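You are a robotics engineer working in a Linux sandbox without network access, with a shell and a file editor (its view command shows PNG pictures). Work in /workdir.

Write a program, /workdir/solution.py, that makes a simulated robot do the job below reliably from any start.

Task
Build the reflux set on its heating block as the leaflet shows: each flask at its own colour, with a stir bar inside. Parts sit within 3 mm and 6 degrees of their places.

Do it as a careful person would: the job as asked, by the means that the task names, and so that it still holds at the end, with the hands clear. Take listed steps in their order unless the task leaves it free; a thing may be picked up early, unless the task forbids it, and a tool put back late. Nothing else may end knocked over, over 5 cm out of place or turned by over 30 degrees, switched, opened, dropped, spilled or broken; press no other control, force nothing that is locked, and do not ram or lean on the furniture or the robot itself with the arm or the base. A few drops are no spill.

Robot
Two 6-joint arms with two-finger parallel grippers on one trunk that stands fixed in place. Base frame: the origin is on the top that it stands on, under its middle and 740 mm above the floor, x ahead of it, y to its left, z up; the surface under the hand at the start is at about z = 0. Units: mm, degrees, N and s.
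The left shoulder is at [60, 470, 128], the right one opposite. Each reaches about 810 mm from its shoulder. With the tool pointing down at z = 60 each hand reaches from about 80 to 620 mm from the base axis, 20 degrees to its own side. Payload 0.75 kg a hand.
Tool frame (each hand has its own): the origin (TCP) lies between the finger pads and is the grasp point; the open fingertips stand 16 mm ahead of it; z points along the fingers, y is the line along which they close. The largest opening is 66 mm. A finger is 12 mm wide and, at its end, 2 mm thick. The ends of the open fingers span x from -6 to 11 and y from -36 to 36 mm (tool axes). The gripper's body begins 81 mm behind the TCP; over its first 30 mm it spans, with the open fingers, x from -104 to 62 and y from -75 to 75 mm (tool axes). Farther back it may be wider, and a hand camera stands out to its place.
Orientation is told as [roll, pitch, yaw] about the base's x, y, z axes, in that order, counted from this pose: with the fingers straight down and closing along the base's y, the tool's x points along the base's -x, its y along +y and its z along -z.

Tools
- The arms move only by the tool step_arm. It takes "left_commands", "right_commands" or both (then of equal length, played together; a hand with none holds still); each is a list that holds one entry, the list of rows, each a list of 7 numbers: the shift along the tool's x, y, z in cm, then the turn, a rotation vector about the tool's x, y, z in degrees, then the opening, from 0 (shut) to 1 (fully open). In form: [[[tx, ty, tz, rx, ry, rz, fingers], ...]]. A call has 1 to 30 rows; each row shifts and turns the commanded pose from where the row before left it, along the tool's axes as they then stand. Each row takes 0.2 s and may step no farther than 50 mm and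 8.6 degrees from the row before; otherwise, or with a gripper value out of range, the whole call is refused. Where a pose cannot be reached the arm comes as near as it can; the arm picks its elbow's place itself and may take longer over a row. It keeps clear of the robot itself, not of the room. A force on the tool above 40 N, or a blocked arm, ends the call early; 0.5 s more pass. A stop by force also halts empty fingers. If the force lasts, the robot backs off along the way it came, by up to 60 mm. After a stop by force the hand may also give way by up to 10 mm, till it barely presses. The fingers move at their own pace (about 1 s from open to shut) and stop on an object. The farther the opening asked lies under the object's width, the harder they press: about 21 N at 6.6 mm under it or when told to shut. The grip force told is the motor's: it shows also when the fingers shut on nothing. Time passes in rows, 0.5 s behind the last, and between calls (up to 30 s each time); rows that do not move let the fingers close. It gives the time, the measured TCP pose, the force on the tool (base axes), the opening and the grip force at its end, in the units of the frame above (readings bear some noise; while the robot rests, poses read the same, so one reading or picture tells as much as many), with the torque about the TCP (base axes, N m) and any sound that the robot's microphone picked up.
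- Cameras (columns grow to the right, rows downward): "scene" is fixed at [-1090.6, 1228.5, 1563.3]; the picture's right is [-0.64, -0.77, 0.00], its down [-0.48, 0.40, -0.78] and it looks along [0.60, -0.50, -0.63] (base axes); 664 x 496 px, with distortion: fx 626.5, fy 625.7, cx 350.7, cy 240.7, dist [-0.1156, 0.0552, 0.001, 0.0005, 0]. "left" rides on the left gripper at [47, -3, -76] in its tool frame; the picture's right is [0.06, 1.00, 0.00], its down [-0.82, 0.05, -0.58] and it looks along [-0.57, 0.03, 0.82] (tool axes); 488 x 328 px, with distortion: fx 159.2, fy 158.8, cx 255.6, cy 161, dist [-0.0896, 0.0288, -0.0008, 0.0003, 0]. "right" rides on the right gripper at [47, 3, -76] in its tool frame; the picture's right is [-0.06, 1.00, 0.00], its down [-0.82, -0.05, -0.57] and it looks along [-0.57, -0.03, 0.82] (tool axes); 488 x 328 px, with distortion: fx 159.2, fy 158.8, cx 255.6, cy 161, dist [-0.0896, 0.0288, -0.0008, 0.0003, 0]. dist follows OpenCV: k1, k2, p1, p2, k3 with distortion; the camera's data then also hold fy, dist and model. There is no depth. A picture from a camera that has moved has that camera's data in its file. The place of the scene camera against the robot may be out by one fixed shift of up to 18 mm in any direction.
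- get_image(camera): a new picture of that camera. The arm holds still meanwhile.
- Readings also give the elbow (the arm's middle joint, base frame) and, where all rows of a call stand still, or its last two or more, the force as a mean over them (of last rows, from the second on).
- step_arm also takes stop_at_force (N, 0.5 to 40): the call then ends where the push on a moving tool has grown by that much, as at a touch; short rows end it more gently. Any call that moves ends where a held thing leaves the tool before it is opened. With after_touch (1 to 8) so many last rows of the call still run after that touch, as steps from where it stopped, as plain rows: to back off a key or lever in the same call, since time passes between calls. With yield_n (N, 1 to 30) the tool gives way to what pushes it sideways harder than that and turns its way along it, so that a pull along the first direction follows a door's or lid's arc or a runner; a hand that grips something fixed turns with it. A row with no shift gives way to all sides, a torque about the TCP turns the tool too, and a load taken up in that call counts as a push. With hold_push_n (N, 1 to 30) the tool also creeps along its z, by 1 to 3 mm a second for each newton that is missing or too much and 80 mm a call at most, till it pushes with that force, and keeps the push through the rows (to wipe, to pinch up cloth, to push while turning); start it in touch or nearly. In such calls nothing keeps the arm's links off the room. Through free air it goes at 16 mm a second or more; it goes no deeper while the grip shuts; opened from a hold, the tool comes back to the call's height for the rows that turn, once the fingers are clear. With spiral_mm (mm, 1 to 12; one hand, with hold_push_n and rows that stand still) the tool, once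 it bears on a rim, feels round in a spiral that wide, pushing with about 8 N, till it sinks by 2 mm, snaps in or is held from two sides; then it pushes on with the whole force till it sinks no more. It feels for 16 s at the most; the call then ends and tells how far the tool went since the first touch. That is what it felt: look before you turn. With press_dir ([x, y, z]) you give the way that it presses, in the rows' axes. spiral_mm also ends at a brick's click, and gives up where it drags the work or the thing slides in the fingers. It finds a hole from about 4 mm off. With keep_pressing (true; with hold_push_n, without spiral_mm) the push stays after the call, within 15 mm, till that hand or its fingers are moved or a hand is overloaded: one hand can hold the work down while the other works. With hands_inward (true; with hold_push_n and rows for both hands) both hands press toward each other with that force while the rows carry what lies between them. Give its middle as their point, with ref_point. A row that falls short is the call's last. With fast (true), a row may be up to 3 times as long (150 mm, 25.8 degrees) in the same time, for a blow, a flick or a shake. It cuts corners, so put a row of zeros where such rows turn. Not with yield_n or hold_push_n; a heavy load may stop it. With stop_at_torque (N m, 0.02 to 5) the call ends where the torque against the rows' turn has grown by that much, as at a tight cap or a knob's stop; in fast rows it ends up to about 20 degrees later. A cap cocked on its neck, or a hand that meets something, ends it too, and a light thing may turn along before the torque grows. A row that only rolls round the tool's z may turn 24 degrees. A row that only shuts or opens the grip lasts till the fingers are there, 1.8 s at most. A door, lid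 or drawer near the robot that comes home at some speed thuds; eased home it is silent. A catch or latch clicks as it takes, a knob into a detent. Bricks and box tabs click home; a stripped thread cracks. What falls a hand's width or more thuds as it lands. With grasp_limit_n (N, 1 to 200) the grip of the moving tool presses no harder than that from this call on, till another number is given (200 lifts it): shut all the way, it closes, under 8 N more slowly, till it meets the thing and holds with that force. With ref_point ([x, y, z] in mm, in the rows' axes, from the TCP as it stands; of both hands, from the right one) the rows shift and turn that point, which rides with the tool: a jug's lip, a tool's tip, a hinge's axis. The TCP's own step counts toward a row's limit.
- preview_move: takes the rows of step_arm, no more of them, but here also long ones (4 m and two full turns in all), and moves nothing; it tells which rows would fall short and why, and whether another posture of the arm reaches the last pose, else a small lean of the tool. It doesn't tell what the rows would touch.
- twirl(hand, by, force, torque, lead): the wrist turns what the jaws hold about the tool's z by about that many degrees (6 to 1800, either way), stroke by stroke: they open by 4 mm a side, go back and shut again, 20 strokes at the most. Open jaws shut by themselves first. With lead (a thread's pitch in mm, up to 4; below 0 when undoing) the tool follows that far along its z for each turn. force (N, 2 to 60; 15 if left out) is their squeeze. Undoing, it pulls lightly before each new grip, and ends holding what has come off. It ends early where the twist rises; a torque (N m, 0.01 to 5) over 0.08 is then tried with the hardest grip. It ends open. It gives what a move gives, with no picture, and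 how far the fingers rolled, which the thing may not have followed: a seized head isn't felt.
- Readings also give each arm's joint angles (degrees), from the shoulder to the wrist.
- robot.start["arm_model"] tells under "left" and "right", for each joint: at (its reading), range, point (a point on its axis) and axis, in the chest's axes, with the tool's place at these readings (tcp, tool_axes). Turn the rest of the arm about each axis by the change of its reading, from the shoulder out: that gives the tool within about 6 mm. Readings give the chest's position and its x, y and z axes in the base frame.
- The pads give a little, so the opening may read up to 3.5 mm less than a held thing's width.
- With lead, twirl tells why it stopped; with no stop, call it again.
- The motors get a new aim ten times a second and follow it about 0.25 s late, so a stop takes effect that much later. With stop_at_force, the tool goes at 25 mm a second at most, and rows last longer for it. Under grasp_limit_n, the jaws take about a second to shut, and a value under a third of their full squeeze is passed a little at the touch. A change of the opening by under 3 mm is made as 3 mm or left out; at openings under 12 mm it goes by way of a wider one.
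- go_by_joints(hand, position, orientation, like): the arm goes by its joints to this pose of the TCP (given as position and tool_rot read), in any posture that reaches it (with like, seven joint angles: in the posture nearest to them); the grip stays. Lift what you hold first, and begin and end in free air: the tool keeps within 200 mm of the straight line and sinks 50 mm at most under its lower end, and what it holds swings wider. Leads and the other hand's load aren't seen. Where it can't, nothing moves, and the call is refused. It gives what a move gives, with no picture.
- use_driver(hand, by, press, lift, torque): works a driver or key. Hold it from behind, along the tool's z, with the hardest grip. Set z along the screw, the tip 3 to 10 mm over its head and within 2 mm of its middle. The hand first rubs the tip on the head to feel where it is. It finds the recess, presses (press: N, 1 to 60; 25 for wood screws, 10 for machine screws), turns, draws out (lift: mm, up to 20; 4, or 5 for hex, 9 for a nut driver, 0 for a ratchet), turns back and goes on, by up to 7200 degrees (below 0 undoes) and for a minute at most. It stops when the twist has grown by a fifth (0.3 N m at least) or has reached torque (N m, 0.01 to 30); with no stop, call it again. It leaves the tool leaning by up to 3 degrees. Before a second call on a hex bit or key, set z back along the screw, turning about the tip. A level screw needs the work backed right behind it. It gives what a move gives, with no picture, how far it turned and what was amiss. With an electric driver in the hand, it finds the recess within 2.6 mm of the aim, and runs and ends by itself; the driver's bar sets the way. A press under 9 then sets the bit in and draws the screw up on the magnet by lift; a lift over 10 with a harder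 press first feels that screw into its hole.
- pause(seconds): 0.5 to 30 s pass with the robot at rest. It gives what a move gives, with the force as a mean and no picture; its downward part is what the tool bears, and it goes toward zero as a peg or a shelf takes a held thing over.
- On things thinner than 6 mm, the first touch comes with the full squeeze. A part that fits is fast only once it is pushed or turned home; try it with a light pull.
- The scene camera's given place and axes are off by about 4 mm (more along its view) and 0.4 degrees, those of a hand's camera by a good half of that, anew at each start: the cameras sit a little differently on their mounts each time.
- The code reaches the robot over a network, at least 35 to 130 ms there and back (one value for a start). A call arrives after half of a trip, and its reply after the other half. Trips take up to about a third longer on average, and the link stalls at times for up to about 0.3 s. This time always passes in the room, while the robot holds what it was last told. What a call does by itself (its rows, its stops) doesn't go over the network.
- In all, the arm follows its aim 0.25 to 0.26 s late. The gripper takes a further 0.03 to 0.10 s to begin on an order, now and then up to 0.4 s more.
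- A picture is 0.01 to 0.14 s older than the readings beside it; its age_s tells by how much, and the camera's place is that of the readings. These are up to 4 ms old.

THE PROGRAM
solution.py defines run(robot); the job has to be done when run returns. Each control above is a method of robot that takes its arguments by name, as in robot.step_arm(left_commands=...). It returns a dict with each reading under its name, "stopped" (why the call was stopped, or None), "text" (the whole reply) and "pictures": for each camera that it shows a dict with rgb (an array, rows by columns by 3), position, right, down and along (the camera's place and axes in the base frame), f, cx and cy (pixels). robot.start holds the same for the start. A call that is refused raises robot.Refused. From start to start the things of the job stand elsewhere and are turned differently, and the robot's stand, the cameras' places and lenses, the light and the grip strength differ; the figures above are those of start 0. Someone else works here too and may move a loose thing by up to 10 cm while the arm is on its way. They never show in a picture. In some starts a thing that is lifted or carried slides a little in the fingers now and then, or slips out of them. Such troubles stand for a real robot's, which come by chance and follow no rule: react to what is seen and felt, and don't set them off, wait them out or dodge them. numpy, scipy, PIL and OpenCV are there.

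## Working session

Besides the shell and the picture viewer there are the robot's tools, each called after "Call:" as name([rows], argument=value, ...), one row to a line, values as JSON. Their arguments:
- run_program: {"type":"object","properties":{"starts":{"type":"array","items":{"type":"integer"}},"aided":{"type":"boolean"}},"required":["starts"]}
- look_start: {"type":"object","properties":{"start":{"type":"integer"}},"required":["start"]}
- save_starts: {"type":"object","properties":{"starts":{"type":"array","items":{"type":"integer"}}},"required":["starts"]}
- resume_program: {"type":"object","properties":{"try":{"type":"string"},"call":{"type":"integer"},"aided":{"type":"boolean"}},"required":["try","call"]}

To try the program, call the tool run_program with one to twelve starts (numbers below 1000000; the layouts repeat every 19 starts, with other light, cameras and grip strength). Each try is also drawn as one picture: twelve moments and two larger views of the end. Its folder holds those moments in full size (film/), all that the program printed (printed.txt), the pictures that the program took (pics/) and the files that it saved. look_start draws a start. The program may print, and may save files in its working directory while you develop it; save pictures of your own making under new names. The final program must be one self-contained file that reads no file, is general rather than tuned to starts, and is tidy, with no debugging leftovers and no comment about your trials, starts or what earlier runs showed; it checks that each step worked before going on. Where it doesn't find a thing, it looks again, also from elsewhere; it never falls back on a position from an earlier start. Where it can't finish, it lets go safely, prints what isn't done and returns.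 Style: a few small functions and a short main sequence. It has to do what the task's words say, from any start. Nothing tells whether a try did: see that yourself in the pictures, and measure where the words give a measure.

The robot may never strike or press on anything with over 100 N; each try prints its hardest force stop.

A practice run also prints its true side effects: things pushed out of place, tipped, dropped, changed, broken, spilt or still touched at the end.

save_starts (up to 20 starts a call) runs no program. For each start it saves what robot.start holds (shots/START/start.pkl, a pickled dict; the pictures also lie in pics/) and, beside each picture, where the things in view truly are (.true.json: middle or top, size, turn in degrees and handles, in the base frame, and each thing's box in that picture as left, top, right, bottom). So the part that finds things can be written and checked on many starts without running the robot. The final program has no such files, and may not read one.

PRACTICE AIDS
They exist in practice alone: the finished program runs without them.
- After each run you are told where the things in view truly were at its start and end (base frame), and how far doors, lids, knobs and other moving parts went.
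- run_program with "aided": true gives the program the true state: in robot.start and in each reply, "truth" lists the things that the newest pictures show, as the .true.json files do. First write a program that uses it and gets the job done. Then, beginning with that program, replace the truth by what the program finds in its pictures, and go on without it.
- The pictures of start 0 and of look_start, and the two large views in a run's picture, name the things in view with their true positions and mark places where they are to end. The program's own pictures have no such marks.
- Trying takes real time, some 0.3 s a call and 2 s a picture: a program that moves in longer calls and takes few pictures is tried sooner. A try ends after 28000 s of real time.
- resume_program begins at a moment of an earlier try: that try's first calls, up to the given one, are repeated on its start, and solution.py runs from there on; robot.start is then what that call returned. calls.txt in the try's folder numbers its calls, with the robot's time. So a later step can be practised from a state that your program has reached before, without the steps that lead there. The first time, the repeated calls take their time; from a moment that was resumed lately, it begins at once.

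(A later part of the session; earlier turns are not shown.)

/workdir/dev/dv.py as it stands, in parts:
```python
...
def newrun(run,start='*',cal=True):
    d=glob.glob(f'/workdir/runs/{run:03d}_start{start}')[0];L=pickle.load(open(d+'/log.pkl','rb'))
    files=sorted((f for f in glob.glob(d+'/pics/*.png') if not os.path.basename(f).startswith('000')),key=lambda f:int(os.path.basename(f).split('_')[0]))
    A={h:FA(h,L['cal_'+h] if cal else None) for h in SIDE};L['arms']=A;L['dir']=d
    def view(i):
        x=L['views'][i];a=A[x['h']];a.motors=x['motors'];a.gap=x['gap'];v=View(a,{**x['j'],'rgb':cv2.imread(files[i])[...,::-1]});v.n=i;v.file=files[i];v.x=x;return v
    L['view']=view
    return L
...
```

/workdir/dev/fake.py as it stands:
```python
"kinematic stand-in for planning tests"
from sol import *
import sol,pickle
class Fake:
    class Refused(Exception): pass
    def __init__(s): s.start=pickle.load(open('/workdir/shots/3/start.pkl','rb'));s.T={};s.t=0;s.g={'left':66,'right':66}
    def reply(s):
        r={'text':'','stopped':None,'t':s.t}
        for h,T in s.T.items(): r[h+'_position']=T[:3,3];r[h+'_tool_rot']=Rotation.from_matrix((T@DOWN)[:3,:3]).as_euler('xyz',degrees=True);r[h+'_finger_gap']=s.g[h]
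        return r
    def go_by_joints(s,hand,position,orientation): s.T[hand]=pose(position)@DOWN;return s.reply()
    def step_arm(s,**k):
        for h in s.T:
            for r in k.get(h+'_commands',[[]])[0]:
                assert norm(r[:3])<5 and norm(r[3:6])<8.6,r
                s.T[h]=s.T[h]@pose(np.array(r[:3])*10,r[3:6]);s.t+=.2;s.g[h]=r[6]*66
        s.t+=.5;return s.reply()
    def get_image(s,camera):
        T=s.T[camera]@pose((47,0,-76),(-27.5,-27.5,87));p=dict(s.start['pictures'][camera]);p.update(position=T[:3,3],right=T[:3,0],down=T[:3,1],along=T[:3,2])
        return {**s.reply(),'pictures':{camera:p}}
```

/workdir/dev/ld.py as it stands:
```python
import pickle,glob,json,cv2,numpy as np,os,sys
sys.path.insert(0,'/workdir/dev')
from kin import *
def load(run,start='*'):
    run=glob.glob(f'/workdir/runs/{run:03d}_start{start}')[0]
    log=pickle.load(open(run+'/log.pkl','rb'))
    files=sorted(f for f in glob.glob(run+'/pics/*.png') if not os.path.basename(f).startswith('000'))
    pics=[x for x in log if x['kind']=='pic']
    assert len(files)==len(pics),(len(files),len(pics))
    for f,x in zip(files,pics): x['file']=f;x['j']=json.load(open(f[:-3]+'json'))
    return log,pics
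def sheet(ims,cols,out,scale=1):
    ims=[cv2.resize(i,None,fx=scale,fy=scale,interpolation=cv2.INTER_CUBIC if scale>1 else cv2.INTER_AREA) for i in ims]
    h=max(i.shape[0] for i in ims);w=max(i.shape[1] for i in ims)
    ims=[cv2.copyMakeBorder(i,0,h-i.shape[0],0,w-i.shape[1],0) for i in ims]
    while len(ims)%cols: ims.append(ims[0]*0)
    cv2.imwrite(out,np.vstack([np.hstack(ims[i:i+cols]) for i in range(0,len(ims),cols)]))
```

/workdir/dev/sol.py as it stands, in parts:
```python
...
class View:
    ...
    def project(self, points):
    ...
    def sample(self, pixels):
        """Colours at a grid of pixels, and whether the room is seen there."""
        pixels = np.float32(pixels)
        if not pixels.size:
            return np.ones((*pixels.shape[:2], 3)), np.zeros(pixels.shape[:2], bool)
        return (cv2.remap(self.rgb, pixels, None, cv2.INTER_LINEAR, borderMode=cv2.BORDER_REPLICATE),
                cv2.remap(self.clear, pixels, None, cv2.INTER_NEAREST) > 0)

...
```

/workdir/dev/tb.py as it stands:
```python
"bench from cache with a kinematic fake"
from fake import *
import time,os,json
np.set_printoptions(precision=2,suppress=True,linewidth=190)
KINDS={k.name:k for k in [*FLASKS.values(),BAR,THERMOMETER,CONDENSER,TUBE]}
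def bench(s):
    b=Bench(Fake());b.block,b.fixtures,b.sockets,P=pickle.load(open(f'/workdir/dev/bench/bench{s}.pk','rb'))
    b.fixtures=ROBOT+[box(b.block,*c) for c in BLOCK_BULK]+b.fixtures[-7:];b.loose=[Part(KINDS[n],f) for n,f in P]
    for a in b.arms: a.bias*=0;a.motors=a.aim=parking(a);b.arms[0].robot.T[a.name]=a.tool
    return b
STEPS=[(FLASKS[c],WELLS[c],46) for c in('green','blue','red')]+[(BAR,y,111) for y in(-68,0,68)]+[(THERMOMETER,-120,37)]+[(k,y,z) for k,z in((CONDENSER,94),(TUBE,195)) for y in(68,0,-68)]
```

```bash
cd /workdir && cat src/f_find.py src/g_job.py src/h_hands.py
```

```text
# ---------------------------------------------------------------- searching the table

CELL = 2.5
TABLE = (-75, -490), (630, 605)


def cells_of(low, high, z):
    x, y = np.meshgrid(np.arange(low[0], high[0], CELL), np.arange(low[1], high[1], CELL), indexing="ij")
    return np.stack([x, y, np.full_like(x, z)], -1)


def mosaic(views, cells, look):
    """A map of how strongly the views show a look at a grid of points; near and steep views count most."""
    total, weight = np.zeros(cells.shape[:2]), np.full(cells.shape[:2], 0.03)
    for view in views:
        eye = view.camera[:3, 3]
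        near = np.ix_(np.abs(cells[:, 0, 0] - eye[0]) < 330, np.abs(cells[0, :, 1] - eye[1]) < 330)
        if cells[near].size:
            colour, clear = view.sample(view.project(cells[near]))
            away = norm(eye - cells[near], axis=-1)
            share = clear * (eye[2] - cells[near][..., 2]).clip(0) / away * (100 / (away + 150)) ** 2
            total[near] += share * showing(colour, look)
            weight[near] += share
    return np.float32(total / weight)


def find_plate(name, views, height, half, holes, yaws, solids):
    """The pose of a bright rectangle with dark holes (y, radius) that lies level at a height, clear of the solids."""
    cells = cells_of(*TABLE, height)
    level, free = mosaic(views, cells, "bright"), distance(solids, cells - Z) > 10
    reach = CELL * (int(max(half) / CELL) + 8)
    around, best = cells_of((-reach, -reach), (reach + 1, reach + 1), 0), (0.1, None)
    for yaw in yaws:
        points = around @ spin(Z, yaw)[:3, :3]
        outside = (np.abs(points[..., :2]) - half).max(-1)
        dark = np.any([norm(points - y * Y, axis=-1) < r for y, r in holes], axis=0)
        bright, rim = (outside < 0) & ~dark, (outside > 0) & (outside < 10)
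        kernels = [bright / bright.sum() - other / other.sum() for other in (rim, dark) if other.any()]
        scores = [cv2.filter2D(level, -1, kernel) for kernel in kernels]
        score = np.min(scores, axis=0) * 0.5 + np.mean(scores, axis=0) * 0.5
        score = (score * free).ravel()
        if score.max() > best[0]:
            best = (score.max(), pose(cells.reshape(-1, 3)[score.argmax()] * (1, 1, 0), yaw * Z))
    if best[1] is None:
        raise Failed(f"the {name} was not found")
    return best[1]


def stand(frame, length, height):
    return [box(frame, (-half, -length / 2, 0), (half, length / 2, top)) for half, top in ((28, 4), (21, height))]


def find_fixtures(views, block):
    """Solids for the block, the leaflet and the stands, the stir bar stand's holes, and the condensers in their stand."""
    solids = ROBOT + [box(block, *corners) for corners in BLOCK_BULK]
    near_side = box(block, (-700, -900, 0), (70, 900, 50))
    leaflet = find_plate("leaflet", views, 9, (9, 210), [], range(-30, 31), solids + [near_side])
    solids.append(box(leaflet @ pose((-7, 0, 4), 29 * Y), (0, -214, -20), (150, 214, 300)))
    tubes = find_plate("guard tube stand", views, 34, (21, 94), [(-66, 7), (-22, 7), (22, 7)], range(0, 360, 2), solids)
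    solids += stand(tubes, 188, 34)
    bars = find_plate("stir bar stand", views, 14, (20, 66), [(-40, 5), (0, 5), (40, 5)], range(0, 180, 2), solids)
    solids += stand(bars, 132, 14)
    racked = search(CONDENSER, 3, views, solids, [], CONDENSER.stances[1:])
    if len(racked) < 2:
        raise Failed("the condenser stand was not found")
    one, other = max(product(*2 * [[part.middle * (1, 1, 0) for part in racked]]), key=lambda pair: norm(pair[0] - pair[1]))
    x, y, _ = one - other
    solids += stand(pose((one + other) / 2, np.degrees(np.arctan2(-x, y)) * Z), 287 - min(np.hypot(x, y), 110), 30)
    return solids, carry(bars, np.array([(0, y, 14) for y in (-40, 0, 40)])), racked


def best_views(views, point, solids, count=6):
    """The nearest views that show a point freely."""
    def cost(view):
        clear = view.sample(view.project(point + 12 * np.array([[X, -X, Y, -Y, Z, -Z]])))[1].mean()
        far = norm(view.camera[:3, 3] - point) + 600 * (1 - clear)
        return far if far > 500 else far + 500 * view.hidden(point[None], solids, 12)[0]
    costs = [cost(view) for view in views]
    return [views[k] for k in np.argsort(costs)[:count] if costs[k] < 500]


def spots(views, cells, look, size, solids):
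    """(strength, point) for patches of about a size that show a look more than most of their surroundings."""
    level = cv2.GaussianBlur(mosaic(views, cells, look), (0, 0), size / 4 / CELL)
    ring = at(spin(Z, np.arange(0, 360, 30)), (size * 0.7 + 10) / CELL * X)[:, :2]
    score = level - np.sort([np.roll(level, np.int32(np.rint(step)), (0, 1)) for step in ring], axis=0)[-4]
    peaks = (score == maximum_filter(score, 9)) & (score > 0.02) & (distance(solids, cells) > 2)
    return list(zip(score[peaks], cells[peaks]))


def is_plugged(views, socket):
    level = mosaic(views, cells_of(socket - 10, socket + 11, socket[2]), "bright")
    return np.median(level) - level[3:6, 3:6].mean() < 0.42


def is_buried(part, solids):
    balls = part.kind.balls
    return (distance(solids, carry(part.frame, balls[:, :3])) < balls[:, 3] / 4 - 1).any()


def search(kind, count, views, solids, sockets, stances=None):
    """Up to count parts of a kind that the views show on the table, clear of the solids, the surest first."""
    leads, found = [], []
    for stance in stances or kind.stances:
        if stance.look == "socket":
            seen = [(0, socket) for socket in sockets if is_plugged(views, socket)]
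        else:
            cells = cells_of(*TABLE, stance.foot + stance.z * np.cos(np.radians(stance.tilt)))
            seen = spots(views, cells, stance.look, 10 if stance.look == "dark" else kind.width, solids)
        seen = sorted(seen, key=lambda pair: -pair[0])[:count + (11 if stance.tilt == 0 else 5)]
        leads += [(rank, stance, spot) for rank, (_, spot) in enumerate(seen)]
    for rank, stance, spot in sorted(leads, key=lambda lead: lead[0]):
        if rank >= count and sum(part.share > 1.2 * part.stance.sure for part in found) >= count:
            break
        near = best_views(views, spot, solids)
        if len(near) > 1:
            part = Part(kind, *lock_on(kind, stance, spot, near, solids, 4 + kind.radius(stance.z)))
            rivals = [other for other in found if distance(other.solids(), part.middle) < 2]
            needed = max([stance.sure] + [other.share for other in rivals])
            if part.share > needed and not (stance.tilt and is_buried(part, solids)):
                found = [other for other in found if other not in rivals] + [part]
    return sorted(found, key=lambda part: part.stance.sure - part.share)[:count]


# ---------------------------------------------------------------- what is known of the table

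UNSEEN = ROBOT + [box(np.eye(4), (-150, -600, 0), (700, 600, 140)), box(np.eye(4), (480, -600, 0), (700, 600, 280))]
PATCHES = (300, 70), (450, 70), (450, 250), (430, 430), (280, 450), (300, 260), (160, 330), (10, 270), (30, 140), (160, 130)
COUNTS = {**dict.fromkeys(FLASKS.values(), 1), THERMOMETER: 1, CONDENSER: 3, TUBE: 3, BAR: 3}


class Bench:
    """The arms, the fixed things, and the parts: loose, built in, or lost near a last known pose."""

    def __init__(self, robot):
        self.arms = [Arm(robot, "left", 1), Arm(robot, "right", -1)]
        self.block, self.fixtures, self.sockets, self.surveys = None, UNSEEN, [], 0
        self.loose, self.built, self.lost = [], [], []

    def other(self, arm):
        return self.arms[arm is self.arms[0]]

    def missing(self, kind):
        return COUNTS[kind] - sum(part.kind is kind for part in self.loose + self.built)

    def lose(self, part):
        self.loose = [other for other in self.loose if other is not part]
        self.lost.append(part)

    def things(self, without=None):
        return self.fixtures + [solid for part in self.loose + self.built if part is not without for solid in part.solids()]

    def solids(self, arm):
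        """All that an arm has to keep clear of, with the ground on which a lost part may stand."""
        other = self.other(arm)
        unseen = [drum(pose(part.middle * (1, 1, 0)), 0, 70, 120) for part in self.lost]
        load = Part(other.load.kind, other.tool @ other.grip).solids() if other.load else []
        return self.things() + unseen + arm_solids(other, other.tool) + load

    def park(self, arm):
        if effort(arm.joints, parking(arm)) > 5:
            travel(arm, parking(arm), self.solids(arm))

    def go(self, arm, joints):
        self.park(self.other(arm))
        travel(arm, joints, self.solids(arm))

    def peer(self, arm, point, count=1, earlier=(), **options):
        """Views of a point, from directions unlike one another and unlike those of the earlier views."""
        self.park(self.other(arm))
        views = []
        for _ in range(count):
            self.go(arm, viewpoint(arm, point, self.solids(arm), [*earlier, *views], **options))
            views.append(arm.look())
        return views


def sight_block(bench, arm):
    """Views of the block from many sides, with its pose in each."""
    views = []
    for x, y in product((270, 170, 370), (50, -70, 170)):
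        views += bench.peer(arm, np.array([x, y, BLOCK_TOP]), ranges=(160, 200), leans=(0, 15))
        frame = find_block(views[-1])
        if frame is not None:
            break
    else:
        raise Failed("the block was not found")
    sightings = [(views[-1], frame)]
    for k in range(16):
        point = at(frame, (0, (-40, 30)[k % 2], BLOCK_TOP))
        views += bench.peer(arm, point, earlier=views, ranges=(120, 150, 190), leans=(-20, 0, 20, 35, 50))
        seen = find_block(views[-1])
        if seen is not None:
            sightings.append((views[-1], seen))
        if len(sightings) == 9:
            return sightings
    raise Failed(f"the {arm.name} camera does not see the block well")


def survey(bench, arm):
    """Views of the arm's half of the table and of where parts were lost on it; each survey stands a little elsewhere."""
    aside, views = at(spin(Z, 70 * bench.surveys), 25 * X) * (bench.surveys > 1), []
    bench.surveys += 1
    lost = [(part.middle * (1, 1, 0), 4) for part in bench.lost if part.middle[1] * arm.side > -100]
    for point, count in lost + [((x, y * arm.side, 0), 2) for x, y in PATCHES]:
        with suppress(Failed):
            views += bench.peer(arm, aside + point + 20 * Z, count, ranges=(170, 210, 250), leans=(0, 15, 30))
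    return views


def take_stock(bench, views):
    """Forgets the loose parts that the views do not show in their places, and finds those that are missing."""
    for part in list(bench.loose):
        others = bench.things(without=part)
        near = best_views(views, part.middle, others)
        if len(near) > 2 and fit(part.kind, part.frame, near, stance_slack(part.frame), others)[1] < part.kind.sure / 2:
            print("  gone", part.kind.name, part.middle)  #D
            bench.loose.remove(part)
    known = len(bench.loose)  #D
    for kind in filter(bench.missing, COUNTS):
        bench.loose += search(kind, bench.missing(kind), views, bench.things(), bench.sockets)
    for part in bench.loose[known:]: print("  loose", part.kind.name, part.middle, "%.0f %.2f" % (tilt_of(part.frame), part.share))  #D


def restock(bench):
    """Searches the table, twice if need be, for parts that are missing."""
    for _ in range(2):
        if any(map(bench.missing, COUNTS)):
            take_stock(bench, [view for arm in bench.arms for view in survey(bench, arm)])
    bench.lost = []


def explore(bench):
    """Calibrates the arms on the block and finds everything else on the table."""
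    sightings, views = [], []
    for arm in bench.arms:
        sightings += sight_block(bench, arm)
        views += survey(bench, arm)
    bench.block = calibrate(bench.arms, sightings)
    views += [view for view, _ in sightings]
    for view in views:
        view.correct()
    try:
        bench.fixtures, bench.sockets, bench.loose = find_fixtures(views, bench.block)
    except Failed:
        views += [view for arm in bench.arms for view in survey(bench, arm)]
        bench.fixtures, bench.sockets, bench.loose = find_fixtures(views, bench.block)
    take_stock(bench, views)
    restock(bench)


# ---------------------------------------------------------------- choosing a grasp

HEADINGS = np.arange(0, 360, 10)
DETOUR, NEVER = 20, 99  # the costs of having to set a part aside and take it anew, and of what cannot be done
Grasp = namedtuple("Grasp", "cost hold opening tool frame", defaults=[None] * 4)


def awkwardness(arm, tools, moves, solids, opening):
    """A cost for each tool pose, from how tight it is there and after each (rise, step back)."""
    joints = arm.solve(np.array([shift(Z, rise) @ tools @ shift(Z, -back) for rise, back in moves]))
    costs = strain(joints).max(0)
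    gaps = room(arm, joints[:, costs < NEVER], solids, opening).min(0)
    costs[costs < NEVER] += ((12 - gaps).clip(0) / 4) ** 2 + NEVER * (gaps < 1)
    return costs


def placings(arm, grip, width, frame, solids):
    """Tool poses that bring a part, held so, to a pose, and their costs."""
    tools = frame @ spin(Z, HEADINGS) @ inv(grip)
    return tools, awkwardness(arm, tools, ((0, 0), (0, 20), (0, APPROACH), (20, 0), (45, 0)), solids, width + 14)


def takings(part, hold):
    """Tool poses that take a hold of a part, the part's pose for each, and costs for slant and for a shallow bite."""
    tilt, (x, y, _) = tilt_of(part.frame), part.frame[:3, 2]
    frames = pose(part.frame[:3, 3]) @ spin(Z, np.degrees(np.arctan2(y, x))) @ spin(Y, tilt)
    frames = frames @ spin(Z, HEADINGS if tilt < 60 else np.arange(-36, 37, 12))
    if part.kind is BAR and tilt > 60:
        frames = np.concatenate([frames, frames @ pose(BAR.length * Z, 180 * Y)])
    tools = frames @ hold.tool
    tips = carry(tools, np.array([(x, y * (hold.width / 2 + 4), 16) for x in (-5, 8) for y in (1, -1)]))
    back = (-tips[..., 2].min(1)).clip(0) / (-tools[:, 2, 2]).clip(0.1)
    costs = 1.5 * (hold.bite + back - 12.5).clip(0) ** 2 + NEVER * (hold.bite + back > 17) + 10 * np.abs(tools[:, 2, 1])
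    hand = hand_balls(hold.width)
    pinched = (distance(part.solids(), carry(tools, hand[:, :3])) - hand[:, 3]).min(1) < -1.5
    return tools @ shift(Z, -back), frames, costs + NEVER * pinched


def best_grasp(bench, arm, part, seat):
    """The best way to take a part, if possible so that it can be brought straight to its seat."""
    best, others = Grasp(NEVER), bench.things(without=part)
    for hold in part.kind.holds:
        tools, frames, costs = takings(part, hold)
        joints = arm.solve(tools)
        costs += hold.cost + effort(arm.joints, joints) / 200
        hopeful = costs + strain(joints) < best.cost
        if not hopeful.any():
            continue
        tools, frames, costs, joints = tools[hopeful], frames[hopeful], costs[hopeful], joints[hopeful]
        places, placing = placings(arm, inv(hold.tool), hold.width, seat.frame, others)
        costs += (placing + effort(joints[:, None], arm.solve(places)) / 150).min(1).clip(0, DETOUR)
        for spare, extra in ((26, 0), (14, 0.5), (8, 2)):
            moves = (0, 0), (0, 20), (0, APPROACH), (15, 0), (35, 0)
            total = costs + extra + awkwardness(arm, tools, moves, others, hold.width + spare)
            k = total.argmin()
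            if total[k] < best.cost:
                best = Grasp(total[k], hold, hold.width + spare, tools[k], frames[k])
    return best
```

```bash
cd /workdir && cat src/i_moves.py src/j_main.py; cat build.sh final.sh dev/stub.py
```

```text
# ---------------------------------------------------------------- picking

def measure(bench, part, views):
    """Finds a loose part anew in close views, near the place where it was."""
    kind, stance, others = part.kind, part.stance, bench.things(without=part)
    frame, share = fit(kind, part.frame, views, stance_slack(part.frame), others)
    print(f"   measure {share:.2f} moved {Part(kind, frame).middle - part.middle}")  #D
    if share < 1.3 * stance.sure:
        again = lock_on(kind, stance, at(part.frame, stance.z * Z), views, others, 16)
        frame, share = max((frame, share), again, key=lambda pair: pair[1])
        print(f"   again {share:.2f} moved {Part(kind, frame).middle - part.middle}")  #D
    if share < stance.sure:
        bench.lose(part)
        raise Failed(f"the {kind.name} is no longer where it was")
    part.frame = frame


def reach_for(bench, arm, part, seat):
    """Looks at a part closely and brings the open fingers round it. Gives the grasp."""
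    kind, others = part.kind, bench.things(without=part)
    arm.opening = OPEN
    sight = {"leans": (35, 50), "ranges": (80, 110, 150)} if tilt_of(part.frame) < 30 else {"leans": (-15, 5, 25)}
    views = bench.peer(arm, part.middle, 2, **sight)
    measure(bench, part, views)
    grasp = best_grasp(bench, arm, part, seat)
    if grasp.cost >= NEVER:
        raise Failed(f"the {kind.name} cannot be gripped")
    print(f"   grasp {grasp.cost:.1f} w {grasp.hold.width}/{grasp.opening} lean {180 - tilt_of(grasp.hold.tool):.0f} {grasp.tool[:3, 2]} view {len(LOG['views'])}")  #D
    arm.fingers(grasp.opening)
    bench.go(arm, arm.solve(grasp.tool @ shift(Z, -APPROACH)))
    arm.slide(grasp.tool @ shift(Z, -24))
    last, slack = arm.look(), stance_slack(grasp.frame)
    print(f"   last {fit(kind, grasp.frame, [last], slack, others)[1]:.2f}", end="")  #D
    if fit(kind, grasp.frame, [last], slack, others)[1] < kind.sure / 2:
        raise Failed(f"the {kind.name} is not in front of the fingers")
    part.frame = fit(kind, grasp.frame, views + [last], slack, others)[0]
    tool = part.frame @ inv(grasp.frame) @ grasp.tool
    beyond = 1 if kind is BAR else 0  # a stir bar is only safe in fingertips that have come right down to the table
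    arm.close_in(tool, grasp.hold.bite * Z, tool[:3, 2], (14, 6, -beyond))
    if (inv(tool) @ arm.tool)[2, 3] < -0.7:
        arm.close_in(tool, grasp.hold.bite * Z, tool[:3, 2], (-0.3,))
    return grasp._replace(tool=tool)


def check_hold(arm):
    if arm.gap < SHUT:
        raise Failed(f"the {arm.load.kind.name} has left the fingers")


def measure_grip(arm, views):
    """Finds how the load sits in the fingers, from views placed in the tool's frame. One view tells little of its depth."""
    kind, pads = arm.load.kind, shift(Z, arm.hold.bite)
    fingers = [box(shift(Y, side * (arm.gap / 2 + 6)), (-6, -6, -60), (11, 6, 16)) for side in (1, -1)]
    loose, tight = (3, 0.5, 3, 0.3, 5, 0.3), (1, 0.3, 1, 0.2, 2, 0.2)
    grip, share = fit(kind, arm.grip, views, loose if len(views) > 1 else tight, fingers, pads)
    print(f"   grip{len(views)} {share:.2f} {grip[:3, 3] - arm.grip[:3, 3]} {turn_of(grip @ inv(arm.grip))[1]:.1f}", end="")  #D
    if share < 0.6:
        frames = pads @ spin(Y, np.arange(-24, 25, 6)) @ inv(pads) @ arm.grip
        axis = arm.grip[:3, 2]
        shifts = combinations(np.arange(-kind.length // 3, 11, 2), range(-8, 9, 2)).T @ [axis, np.cross(axis, Y)]
        slid = best_fit(kind, likeliest(kind, frames, shifts, views, 1.6)[:3], views, loose, fingers, pads)
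        print(f" slid {slid[1]:.2f} {slid[0][:3, 3] - arm.grip[:3, 3]} {turn_of(slid[0] @ inv(arm.grip))[1]:.1f}", end="")  #D
        if slid[1] > max(0.45, share + 0.15) and (len(views) > 1 or norm((slid[0] - grip) @ inv(grip) @ pads[:, 3]) > 7):
            grip = slid[0]
            print(" TAKEN", end="")  #D
    print()  #D
    arm.grip = grip


def pick(bench, arm, part, seat):
    """Grips a part and lifts it, farther if it slides down in the fingers."""
    grasp = reach_for(bench, arm, part, seat)
    with suppress(Failed):
        arm.fingers(0)
    arm.hold, error = grasp.hold, inv(arm.tool) @ grasp.tool
    print(f" err {error[:3, 3]} {turn_of(error)} gap {arm.gap}")  #D
    if not -4.5 < arm.gap - arm.hold.width < 3:
        arm.fingers(grasp.opening)
        raise Failed(f"the fingers did not get hold of the {part.kind.name}")
    bench.loose.remove(part)
    arm.load, arm.grip = part, pose(error[:3, 3] * (1, 0, 1), turn_of(error) * Y) @ inv(grasp.tool) @ part.frame
    for _ in range(3):
        arm.slide(shift(Z, 35) @ arm.tool, 10)
        check_hold(arm)
        if part.kind is not BAR:
            measure_grip(arm, [arm.look().from_hand()])
        if (arm.tool @ arm.grip - part.frame)[2, 3] > 27:
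            break


# ---------------------------------------------------------------- placing

HOVER = 30


class Seat:
    """A place in the set: what belongs there, the part that bears it, its foot's point in that part, and its depth."""

    def __init__(self, kind, host, point, depth):
        self.kind, self.host, self.point, self.depth = kind, host, point, depth

    @property
    def frame(self):
        return pose(at(self.host.frame, self.point))


def upright_at(arm, point):
    """The tool pose that stands the load's foot on a point, with the hand on the side where it is now.

    A stir bar leans a little away from the hand, so that it falls flat in the flask.
    """
    lean = 10 * (arm.load.kind is BAR) * unit(np.cross(Z, arm.tool[:3, 2]))
    return pose(point, lean) @ pose(turn=turn_of(arm.tool @ arm.grip) * Z) @ inv(arm.grip)


def hover(bench, arm, seat):
    """Brings the load over its seat, looking at that from both sides on the way. Gives the views."""
    tools, costs = placings(arm, arm.grip, arm.hold.width, seat.frame, bench.things())
    joints = arm.solve(shift(Z, seat.depth + HOVER) @ tools)
    costs += effort(arm.joints, joints) / 150
    if costs.min() >= NEVER:
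        raise Failed(f"the {seat.kind.name} cannot be brought to its place")
    best = costs.argmin()
    free = (room(arm, joints, bench.things()) > 8) & (strain(joints) < 2) & (effort(joints, joints[best]) < 45)
    sides = [[k % len(free) for k in range(best + 4 * side, best, -side) if free[k % len(free)]] for side in (1, -1)]
    print(f"   place {costs.min():.1f} {tools[best][:3, 2]} {joints[best].round()} view {len(LOG['views'])}")  #D
    views = []
    for k in sorted((side[0] for side in sides if side), key=lambda k: effort(arm.joints, joints[k])) + [best]:
        bench.go(arm, joints[k])
        views.append(arm.look())
    return views


def side_view(bench, arm, seat):
    """The other hand's view of the load and its seat, along the line on which the fingers close, if it can get there."""
    helper, seated = bench.other(arm), upright_at(arm, at(seat.frame, 0 * Z))
    solids = bench.solids(helper) + arm_solids(arm, seated) + arm_solids(arm, seated @ shift(Z, -APPROACH))
    try:
        joints = viewpoint(helper, at(seat.frame, (seat.depth + 15) * Z), solids, leans=(35, 50, 65), along=arm.tool[:3, 1])
        travel(helper, joints, solids)
    except Failed:
        print("   no side view")  #D
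        return []
    return [helper.look()]


def take_aim(bench, arm, seat, views):
    """Measures the seat in the hand's own views, and the load against it with both cameras. Gives the seat's point."""
    host, sides = seat.host, side_view(bench, arm, seat)
    views.append(arm.look())
    check_hold(arm)
    others = bench.things(without=host)[len(bench.fixtures):] + Part(seat.kind, arm.tool @ arm.grip).solids()
    frame = fit(host.kind, host.frame, views, (1.5, 1.5, 0.5, 0.2, 0.2, 0.2), others)[0]
    print(f"   host {LOG['share']:.2f} moved {at(frame, seat.point) - at(host.frame, seat.point)}", end="")  #D
    in_hand = [views[-1].from_hand()]
    for side in sides:
        seen = fit(host.kind, frame, [side], (2, 2, 2, 0.1, 0.1, 0.1), others)[0]
        print(f" side {LOG['share']:.2f} off {at(seen, seat.point) - at(frame, seat.point)} from {inv(arm.tool)[:3, :3] @ (side.camera[:3, 3] - at(frame, seat.point))}", end="")  #D
        in_hand.append(side.moved(inv(arm.tool) @ frame @ inv(seen)))
    print()  #D
    measure_grip(arm, in_hand)
    return at(frame, seat.point)


def insert(bench, arm, seat):
    """Lowers the load into its seat; where it stays on the rim, lifts it, looks again and tries a little to one side."""
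    kind, views, planned = seat.kind, hover(bench, arm, seat), arm.grip
    for forward, sideways in ((0, 0), (0, 0), (1.3, 0), (-1.3, 0), (0, 1.2), (0, -1.2), (2.6, 0), (-2.6, 0)):
        target = take_aim(bench, arm, seat, views)
        if norm((arm.grip - planned) @ (0, 0, 60, 1)) + norm((arm.grip - planned)[:3, 3]) > 14:
            views, planned = hover(bench, arm, seat), arm.grip
            continue
        ahead = unit(np.cross(arm.tool[:3, 1], Z))
        tool = upright_at(arm, target + forward * ahead + sideways * np.cross(Z, ahead))
        arm.slide(shift(Z, seat.depth + 14) @ tool)
        arm.close_in(shift(Z, seat.depth) @ tool, arm.grip[:3, 3], -Z, (10, 6.5, 3.5))
        height = (arm.tool - tool)[2, 3]
        arm.lower(height + (0 if kind is BAR else 8), 8 if kind in FLASKS.values() else 5)
        print(f"   left {(arm.tool - tool) @ arm.grip[:, 3]}")  #D
        arm.look()  #D
        if (arm.tool - tool)[2, 3] < max(seat.depth / 3, 2):
            return
        arm.slide(shift(Z, seat.depth + 22) @ tool)
    raise Failed(f"the {kind.name} does not go into its place")


def let_go(bench, arm):
    """Opens the fingers and draws them clear. Gives the part, with the pose in which it was left."""
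    part, arm.load = arm.load, None
    part.frame = arm.tool @ arm.grip
    arm.fingers(arm.hold.width + 14)
    back_off(arm, bench.solids(arm) + ([] if part.kind is BAR else part.solids()))
    return part


def free_spot(bench, arm, seat):
    """A tool pose that lays the load, as flat as the hand allows, on a free spot that is handy for its seat."""
    kind, best, things = arm.load.kind, (3 * NEVER, None), bench.things()
    spots = combinations(range(100, 481, 30), range(-400, 431, 30), [15]).T
    spots = spots[np.argsort(norm(spots - at(arm.tool, 0 * Z), axis=1) / 12 - distance(things, spots).clip(0, 110))]
    tilt, foot = kind.stances[0][:2]
    resting = pose((-kind.length / 2 * np.sin(np.radians(tilt)), 0, foot), tilt * Y)
    for tried, (slant, spot, heading) in enumerate(product((0, 10, 20, 35), spots[:24:3], range(0, 360, 45))):
        frame = pose(spot * (1, 1, 0)) @ spin(Z, heading) @ resting
        tools, costs = placings(arm, arm.grip, arm.hold.width, shift(Z, -slant / 5) @ frame @ spin(Y, -slant), things)
        costs += 10 * np.abs(tools[:, 2, 1]) + effort(arm.joints, arm.solve(tools)) / 150
        if costs.min() < min(NEVER, best[0]):
            onward = min(best_grasp(bench, other, Part(kind, frame), seat).cost for other in bench.arms)
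            best = min(best, (costs.min() + onward, tools[costs.argmin()]), key=lambda pair: pair[0])
        if best[0] < 6 + tried / 3:
            break
    if best[1] is None:
        raise Failed(f"there is no free spot for the {kind.name}")
    return best[1]


def set_aside(bench, arm, seat):
    tool = free_spot(bench, arm, seat)
    print(f"   aside {Part(seat.kind, tool @ arm.grip).middle} {tool[:3, 2]}")  #D
    bench.go(arm, arm.solve(shift(Z, 40) @ tool))
    arm.slide(shift(Z, 10) @ tool)
    arm.lower(16, 3)
    bench.loose.append(let_go(bench, arm))


# ---------------------------------------------------------------- checking

def shows_bar(bench, arm, flask):
    """Whether a stir bar shows as a dark spot on a flask's floor, seen down the neck from above or a little aslant."""
    rings = carry(spin(Z, np.arange(0, 360, 15)), np.array([(8.8, 0, 68), *((r, 0, 48) for r in (0, 1.5, 3, 4.2))]))
    for aside in ((0, 0), (17, 0), (0, 17), (-17, 0), (0, -17)):
        view, = bench.peer(arm, at(flask.frame, (*aside, 68)), leans=(-11.3,), ranges=(50, 75))
        frame, share = fit(flask.kind, flask.frame, [view], (2, 2, 0.3, 0.1, 0.1, 0.1))
        level = view.sample(view.project(carry(frame, rings)))[0].mean(2)
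        print(f"   shade {level[:, 1:].min() / np.median(level[:, 0]):.2f} share {share:.2f}")  #D
        if share > flask.kind.sure and level[:, 1:].min() < 0.4 * np.median(level[:, 0]):
            return True
    return False


def inspect(bench, arm, seat, part):
    """Checks from three sides that a part sits in its seat; if not, it counts as loose or as lost."""
    kind, others = part.kind, bench.things()
    arm.opening = OPEN
    if kind is BAR:
        if not shows_bar(bench, arm, seat.host):
            bench.lose(part)
            raise Failed("the stir bar is not seen in the flask")
        part.frame = seat.host.frame
        return
    left, part.frame = part.frame, seat.frame
    bench.loose.append(part)
    views = [arm.look()]
    views += bench.peer(arm, at(seat.frame, (kind.length - 25) * Z), 2, views, leans=(20, 35, 50))
    frame, share = best_fit(kind, (seat.frame, left), views, (3, 3, 3, 3, 3, 0.1), others)
    error = (frame - seat.frame)[:3, 3]
    print(f"   inspect {share:.2f} foot {error} tilt {tilt_of(frame):.1f}")  #D
    if share < kind.sure or frame[2, 3] - seat.frame[2, 3] > seat.depth + 5:
        part.frame = left
        bench.lose(part)
        raise Failed(f"the {kind.name} is not seen in its place")
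    part.frame = frame
    if abs(error[2]) > 3 or norm(error) > 6 or tilt_of(frame) > 6:
        raise Failed(f"the {kind.name} does not sit right")
    bench.loose.remove(part)


# ---------------------------------------------------------------- the job

def free_hands(bench, seat):
    """Leaves both hands empty and in free air."""
    for arm in bench.arms:
        if arm.load and arm.gap < SHUT:
            bench.lose(let_go(bench, arm))
        back_off(arm, bench.things())
    for arm in bench.arms:
        if arm.load:
            set_aside(bench, arm, seat)


def choose(bench, seat):
    """The arm and the part that are handiest for a seat; what has been tried counts against a pair."""
    def cost(choice):
        arm, part = choice
        far = norm(part.middle - shoulder(arm.side))
        return best_grasp(bench, arm, part, seat).cost + 8 * part.tries.count(arm) + far / 1000

    if bench.lost or not any(part.kind is seat.kind for part in bench.loose):
        restock(bench)
    choices = [(arm, part) for arm in bench.arms for part in bench.loose if part.kind is seat.kind]
    if not choices:
        raise Failed(f"no {seat.kind.name} was found")
    arm, part = min(choices, key=cost)
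    part.tries.append(arm)
    print(f"{arm.robot.t:.0f} {part.kind.name} {arm.name} {part.middle} view {len(LOG['views'])} call {arm.robot.n}")  #D
    return arm, part


def bring(bench, seat):
    """Takes a part of the seat's kind and puts it in, or lays it down better. Gives it once it is in."""
    arm, part = choose(bench, seat)
    pick(bench, arm, part, seat)
    part.tries.clear()
    if placings(arm, arm.grip, arm.hold.width, seat.frame, bench.things())[1].min() > DETOUR:
        return set_aside(bench, arm, seat)
    try:
        insert(bench, arm, seat)
    except Failed:
        arm.fingers(0)
        if arm.gap > SHUT or norm(at(arm.tool, arm.grip[:3, 3]) - at(seat.frame, 0 * Z)) > 100:
            raise
    inspect(bench, arm, seat, let_go(bench, arm))
    bench.built.append(part)
    return part


def install(bench, seat):
    for _ in range(9):
        try:
            free_hands(bench, seat)
            part = bring(bench, seat)
            if part:
                return part
        except Failed as trouble:
            print(f"Trying again, since {trouble}.")
    free_hands(bench, seat)
    raise Failed(f"a {seat.kind.name} could not be built in")


def build(bench):
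    block = Part(BLOCK, bench.block)
    flasks = [install(bench, Seat(FLASKS[colour], block, (0, y, WELL_FLOOR), 16)) for colour, y in WELLS.items()]
    for host in flasks:
        install(bench, Seat(BAR, host, 65 * Z, 3))
    install(bench, Seat(THERMOMETER, block, (0, PROBE_HOLE, 37), 25))
    condensers = [install(bench, Seat(CONDENSER, host, 48 * Z, 20)) for host in flasks]
    for host in condensers:
        install(bench, Seat(TUBE, host, 101 * Z, 19))


def wind_up(bench):
    """Sets down what a hand still holds, takes the hands away and says what is not done."""
    for arm in bench.arms:
        with suppress(Failed, arm.robot.Refused):
            if arm.load:
                arm.lower(300, 5)
                let_go(bench, arm)
            bench.park(arm)
    left = Counter(COUNTS) - Counter(part.kind for part in bench.built)
    names = ", ".join(f"{count} x {kind.name}" for kind, count in left.items())
    print(f"Not built in: {names}." if left else "The reflux set is built.")


def run(robot):
    bench = Bench(robot)
    LOG["bench"] = bench  #D
    try:
        explore(bench)
        build(bench)
    except (Failed, robot.Refused) as trouble:
        print(f"Stopped, since {trouble}.")
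    wind_up(bench)
#!/bin/sh
cd /workdir; cat src/[a-z]_*.py > dev/sol.py
#!/bin/sh
cd /workdir; cat src/[a-z]_*.py | grep -v '#D$' > dev/final.py; python3 -c "import ast;ast.parse(open('/workdir/dev/final.py').read())"; wc -l dev/final.py
import sys
sys.path.insert(0,'/workdir/dev')
from x4 import run
```

```bash
cd /workdir && cat dev/dv.py dev/x4.py; ls runs | tail; ls runs/*21* | head -30
```

```text
from ld import load,sheet,glob,pickle,json,os,ik,SIDE
import sol,time
from sol import *
from scipy.optimize import least_squares
np.set_printoptions(precision=2,suppress=True,linewidth=190)
class FA(Arm):
    def __init__(s,h,e=None): s.name=h;s.side=SIDE[h];s.adopt(np.zeros(17) if e is None else e);s.load=None
def newrun(run,start='*',cal=True):
    d=glob.glob(f'/workdir/runs/{run:03d}_start{start}')[0];L=pickle.load(open(d+'/log.pkl','rb'))
    files=sorted((f for f in glob.glob(d+'/pics/*.png') if not os.path.basename(f).startswith('000')),key=lambda f:int(os.path.basename(f).split('_')[0]))
    A={h:FA(h,L['cal_'+h] if cal else None) for h in SIDE};L['arms']=A;L['dir']=d
    def view(i):
        x=L['views'][i];a=A[x['h']];a.motors=x['motors'];a.gap=x['gap'];v=View(a,{**x['j'],'rgb':cv2.imread(files[i])[...,::-1]});v.n=i;v.file=files[i];v.x=x;return v
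    L['view']=view
    return L
def raw(v,sc=1): 
    im=cv2.resize(cv2.imread(v.file)[::-1,::-1],None,fx=sc,fy=sc,interpolation=cv2.INTER_AREA if sc<1 else cv2.INTER_CUBIC);cv2.putText(im,str(v.n),(4,16),0,.6,(0,255,255),1);return im
def oldview(A,x):
    h=x['cam'];A[h].motors=ik(h,x['p'],x['R'],False);return View(A[h],{**x['j'],'rgb':cv2.imread(x['file'])[...,::-1]})
def overlay(v,shape,T,sc=6,pad=12,found=True,size=None):
    P,u,n,w=match(v,shape,T,2);E=v.project(carry(T,shape.edges(carry(inv(T),v.camera[:3,3][None])[0])[0]))
    c=v.project(carry(T,np.array([shape.middle*0,shape.middle*2])));E=np.r_[E,c];E=E[(E>-999).all(1)]
    if not len(E): return np.zeros((8,8,3),np.uint8)
    lo=np.clip(E.min(0)-pad,0,[480,320]).astype(int);hi=np.clip(E.max(0)+pad,lo+8,[488,328]).astype(int)
    if size: sc=size/max(hi-lo)
    im=np.uint8(np.clip(v.rgb[lo[1]:hi[1],lo[0]:hi[0],::-1]*125,0,255));o=cv2.resize(im,None,fx=sc,fy=sc,interpolation=cv2.INTER_CUBIC)
    if len(P) and found is not None:
      for a,b,ww in zip(v.project(carry(T,P)),u,w):
        f=lambda a:tuple(((a-lo+.5)*sc*8-4).astype(int))
        cv2.circle(o,f(a),9,(0,255,0) if ww>0 else (0,0,255),-1,cv2.LINE_AA,3)
        if ww>0 and found: cv2.line(o,f(a),f(b),(0,255,255),1,cv2.LINE_AA,3)
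    return o[::-1,::-1]
def layout(s):
    L=newrun(10 if s<10 else 11,190+s);L['V']=[L['view'](i) for i in range(len(L['views']))];return L
TRUTH=json.load(open('/workdir/dev/truth.json'))
def true_things(s,block=None):
    "name, pose (middle; z axis = part axis) in the calibrated frame"
    M=np.eye(4)
    if block is not None: M=block@inv(pose((np.round((block[0,3]-8)/50)*50+8,np.round((block[1,3]-13)/50)*50+13,0)))
    out=[]
    for t in TRUTH[str(s%19)]:
        F=M@pose(t['centre'])@spin(Z,t['yaw']-90)@spin(Y,t['tilt'])
        if not any(n==t['name'] and norm(F[:3,3]-G[:3,3])<12 for n,G in out): out.append((t['name'],F))
    return out
def kind_of(n): return None if 'stand' in n or 'leaf' in n or 'block' in n else FLASKS[n.split('-')[0]] if 'flask' in n else BAR if 'bar' in n else CONDENSER if 'cond' in n else TUBE if 'tube' in n else THERMOMETER
def true_solids(s,B,cond=False):
    D=dict(true_things(s,B));S=ROBOT+[box(B,*c) for c in BLOCK_BULK]
    F=D['reflux leaflet']@spin(Z,180)@pose((-96,0,-133));S.append(box(F@pose((0,0,4),29*Y),(0,-215,-20),(150,215,300)))
    for n,l,h in(('guard tube stand',188,34),('stir bar stand',132,14),('condenser stand',177,30))[:2+cond]: S+=stand(D[n]@shift(Z,-h/2),l,h)
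    return S
from rec import *
def run(robot):
    robot=Rec(robot);t=time.time()
    try: sol.run(robot)
    finally:
        save();print('END t',robot.t,'views',len(LOG['views']),'calls',robot.n,'real %.0f'%(time.time()-t),' '*1500)
021_start280
021_start281
021_start282
021_start283
021_start284
021_start285
021_start287
021_start288
021_start291
021_start292
runs/016_start210:
calls.txt
film
film.png
log.pkl
pics
printed.txt
solution.py

runs/016_start211:
calls.txt
film
film.png
log.pkl
pics
printed.txt
solution.py

runs/016_start213:
calls.txt
film
film.png
log.pkl
pics
printed.txt
solution.py

runs/017_start215:
calls.txt
film
```

```bash
cd /workdir && cat dev/t_spot.py dev/t_plan.py dev/hist.py | head -150
```

```text
from tb import *
import sys
for s in (17,3)[int(sys.argv[1])::2]:
    b=bench(s);blk=Part(BLOCK,b.block)
    for kind,y,z in ((CONDENSER,0,94),(FLASKS['red'],68,46),(TUBE,0,195),(THERMOMETER,-120,37),(BAR,0,111)):
        seat=Seat(kind,blk,(0,y,z),20);part=[p for p in b.loose if p.kind is kind][0];b.loose.remove(part)
        for arm in b.arms:
            arm.motors=arm.solve(pose(at(seat.frame,60*Z))@leaning(-60*arm.side,45));o=[]
            for h in [kind.holds[0],kind.holds[3],kind.holds[10]]:
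                arm.load,arm.hold,arm.grip=part,h,inv(h.tool);t=time.time()
                try: T=free_spot(b,arm,seat);F=T@arm.grip;o.append('L%d f%d: %s %.0f %.0fs'%(180-tilt_of(h.tool),h.tool[1,1]<0,F[:2,3].round(),min(best_grasp(b,a,Part(kind,F),seat).cost for a in b.arms),time.time()-t))
                except Failed: o.append('L%d f%d: NONE'%(180-tilt_of(h.tool),h.tool[1,1]<0))
            arm.load=None;arm.motors=parking(arm);print(s,kind.name,arm.name,' | '.join(o),flush=True)
        b.loose.append(part)
from tb import *
import sys
for s in range(19)[int(sys.argv[1])::2]:
    b=bench(s);blk=Part(BLOCK,b.block);o=[]
    for c,y in WELLS.items():
        b.loose=[p for p in b.loose if p.kind is not FLASKS[c]];b.built.append(Part(FLASKS[c],b.block@pose((0,y,46))))
    for host in list(b.built):
        seat=Seat(BAR,host,65*Z,3)
        g,a,p=min(((best_grasp(b,a,p,seat),a,p) for a in b.arms for p in b.loose if p.kind is BAR),key=lambda r:r[0].cost)
        bite=(inv(g.tool)@g.frame@inv(inv(g.hold.tool))@pose((1,0,g.hold.bite)))[2,3]
        o.append('%s %.1f w%d L%.0f t%.0f bite%.1f'%(a.name[0],g.cost,g.hold.width,180-tilt_of(g.hold.tool),tilt_of(p.frame),bite));b.loose.remove(p)
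    p=[p for p in b.loose if p.kind is THERMOMETER][0];seat=Seat(THERMOMETER,blk,(0,-120,37),25);g=min((best_grasp(b,a,p,seat) for a in b.arms),key=lambda g:g.cost)
    print(s,' | '.join(o),'| therm %.1f w%d L%.0f'%(g.cost,g.hold.width,180-tilt_of(g.hold.tool)),flush=True)
"history of true places per thing name: python3 hist.py run start [name]"
import sys,glob,pickle,numpy as np
d=glob.glob('/workdir/runs/%03d_start%s'%(int(sys.argv[1]),sys.argv[2]))[0];L=pickle.load(open(d+'/log.pkl','rb'))
H=[]
lo,hi=(int(sys.argv[4]),int(sys.argv[5])) if len(sys.argv)>4 else (0,9999)
for i,x in enumerate(L['views']):
    for t in x['truth'] or []:
        if len(sys.argv)>3 and sys.argv[3] not in t['name']: continue
        for h in H:
            if h[0]==t['name'] and np.abs(np.subtract(h[1],t['centre'])).max()<=1 and abs(h[2]-t['tilt'])<2: h[4]=i;break
        else: H.append([t['name'],t['centre'],t['tilt'],i,i])
for h in H:
    if lo<=h[3]<=hi: print(h[0][:16],np.int32(h[1]),'tilt',h[2],'views',h[3],h[4])
```

```bash
cd /workdir/dev && python3 hist.py 21 281 therm; cat tb.py; tail -25 ../runs/021_start281/printed.txt | cut -c1-200; python3 - <<'E'
from dv import *
L=newrun(21,281)
print(L.keys(), len(L['views']))
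p=np.array([163,-227,30.])
c=[]
for i in range(130,len(L['views'])):
    v=L['view'](i)
    if v.sample(v.project(p[None,None]))[1].all(): c.append((norm(v.camera[:3,3]-p),i))
c.sort();print(c[:12])
ims=[]
for d,i in c[:6]:
    v=L['view'](i);u=v.project(p[None])[0].astype(int)
    im=cv2.imread(v.file);im=cv2.copyMakeBorder(im,50,50,50,50,0)[u[1]:u[1]+100,u[0]:u[0]+100][::-1,::-1]
    ims.append(cv2.resize(im,None,fx=4,fy=4,interpolation=cv2.INTER_CUBIC))
cv2.imwrite('/tmp/a.png',np.vstack([np.hstack(ims[:3]),np.hstack(ims[3:])]))
E
```

```text
dial thermometer [ 141 -268    9] tilt 77 views 0 134
dial thermometer [ 167 -227   31] tilt 180 views 135 136
dial thermometer [ 163 -227   31] tilt 180 views 137 784
"bench from cache with a kinematic fake"
from fake import *
import time,os,json
np.set_printoptions(precision=2,suppress=True,linewidth=190)
KINDS={k.name:k for k in [*FLASKS.values(),BAR,THERMOMETER,CONDENSER,TUBE]}
def bench(s):
    b=Bench(Fake());b.block,b.fixtures,b.sockets,P=pickle.load(open(f'/workdir/dev/bench/bench{s}.pk','rb'))
    b.fixtures=ROBOT+[box(b.block,*c) for c in BLOCK_BULK]+b.fixtures[-7:];b.loose=[Part(KINDS[n],f) for n,f in P]
    for a in b.arms: a.bias*=0;a.motors=a.aim=parking(a);b.arms[0].robot.T[a.name]=a.tool
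    return b
STEPS=[(FLASKS[c],WELLS[c],46) for c in('green','blue','red')]+[(BAR,y,111) for y in(-68,0,68)]+[(THERMOMETER,-120,37)]+[(k,y,z) for k,z in((CONDENSER,94),(TUBE,195)) for y in(68,0,-68)]
   grasp 6.8 w 8/34 lean 25 [-0.05  0.42 -0.91] view 124
   last 0.80 err [ 0.39  1.17 -0.92] [-0.27 -0.01  0.13] gap 6.1
   place 0.6 [ 0.37 -0.21 -0.91] [ 73.  18.  80. -18.  65.  48.] view 125
   host 0.65 moved [-0.15 -0.    0.16] side 0.83 off [-0.44 -0.08 -0.08] from [-158.88 -147.74    3.63]
   grip2 0.50 [0.93 0.25 0.13] 1.2 slid 0.35 [10.23  0.15  3.36] 0.4
   left [-0.11  1.29 -1.38  0.  ]
   shade 0.61 share 0.90
   shade 0.59 share 0.71
   shade 0.80 share 0.69
   shade 0.27 share 0.72
677 thermometer right [ 151.22 -265.14    8.72] view 135 call 408
   measure 0.08 moved [-1.67  1.65 -0.31]
   again 0.11 moved [18.5  14.21  1.43]
Trying again, since the thermometer is no longer where it was.
Trying again, since no thermometer was found.
Trying again, since no thermometer was found.
Trying again, since no thermometer was found.
Trying again, since no thermometer was found.
Trying again, since no thermometer was found.
Trying again, since no thermometer was found.
Trying again, since no thermometer was found.
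Trying again, since no thermometer was found.
Stopped, since a thermometer could not be built in.
Not built in: 1 x thermometer, 3 x condenser, 3 x guard tube.
END t 2792.2 views 785 calls 1752 real 1360                                                                                                                                                             
dict_keys(['views', 'moves', 'notes', 'cal_left', 'cal_right', 'share', 'block', 'fixtures', 'built', 'loose', 'arms', 'dir', 'view']) 785
[(np.float64(105.38128192681732), 135), (np.float64(114.00754927318832), 136), (np.float64(190.32387134959978), 737), (np.float64(192.4253231026708), 584), (np.float64(197.4844734454974), 337), (np.float64(203.41520895425265), 423), (np.float64(205.41957703503965), 657), (np.float64(207.44910836940744), 744), (np.float64(208.543824127681), 419), (np.float64(209.23463664794855), 544), (np.float64(210.6605750958329), 344), (np.float64(215.1387614334055), 624)]
```

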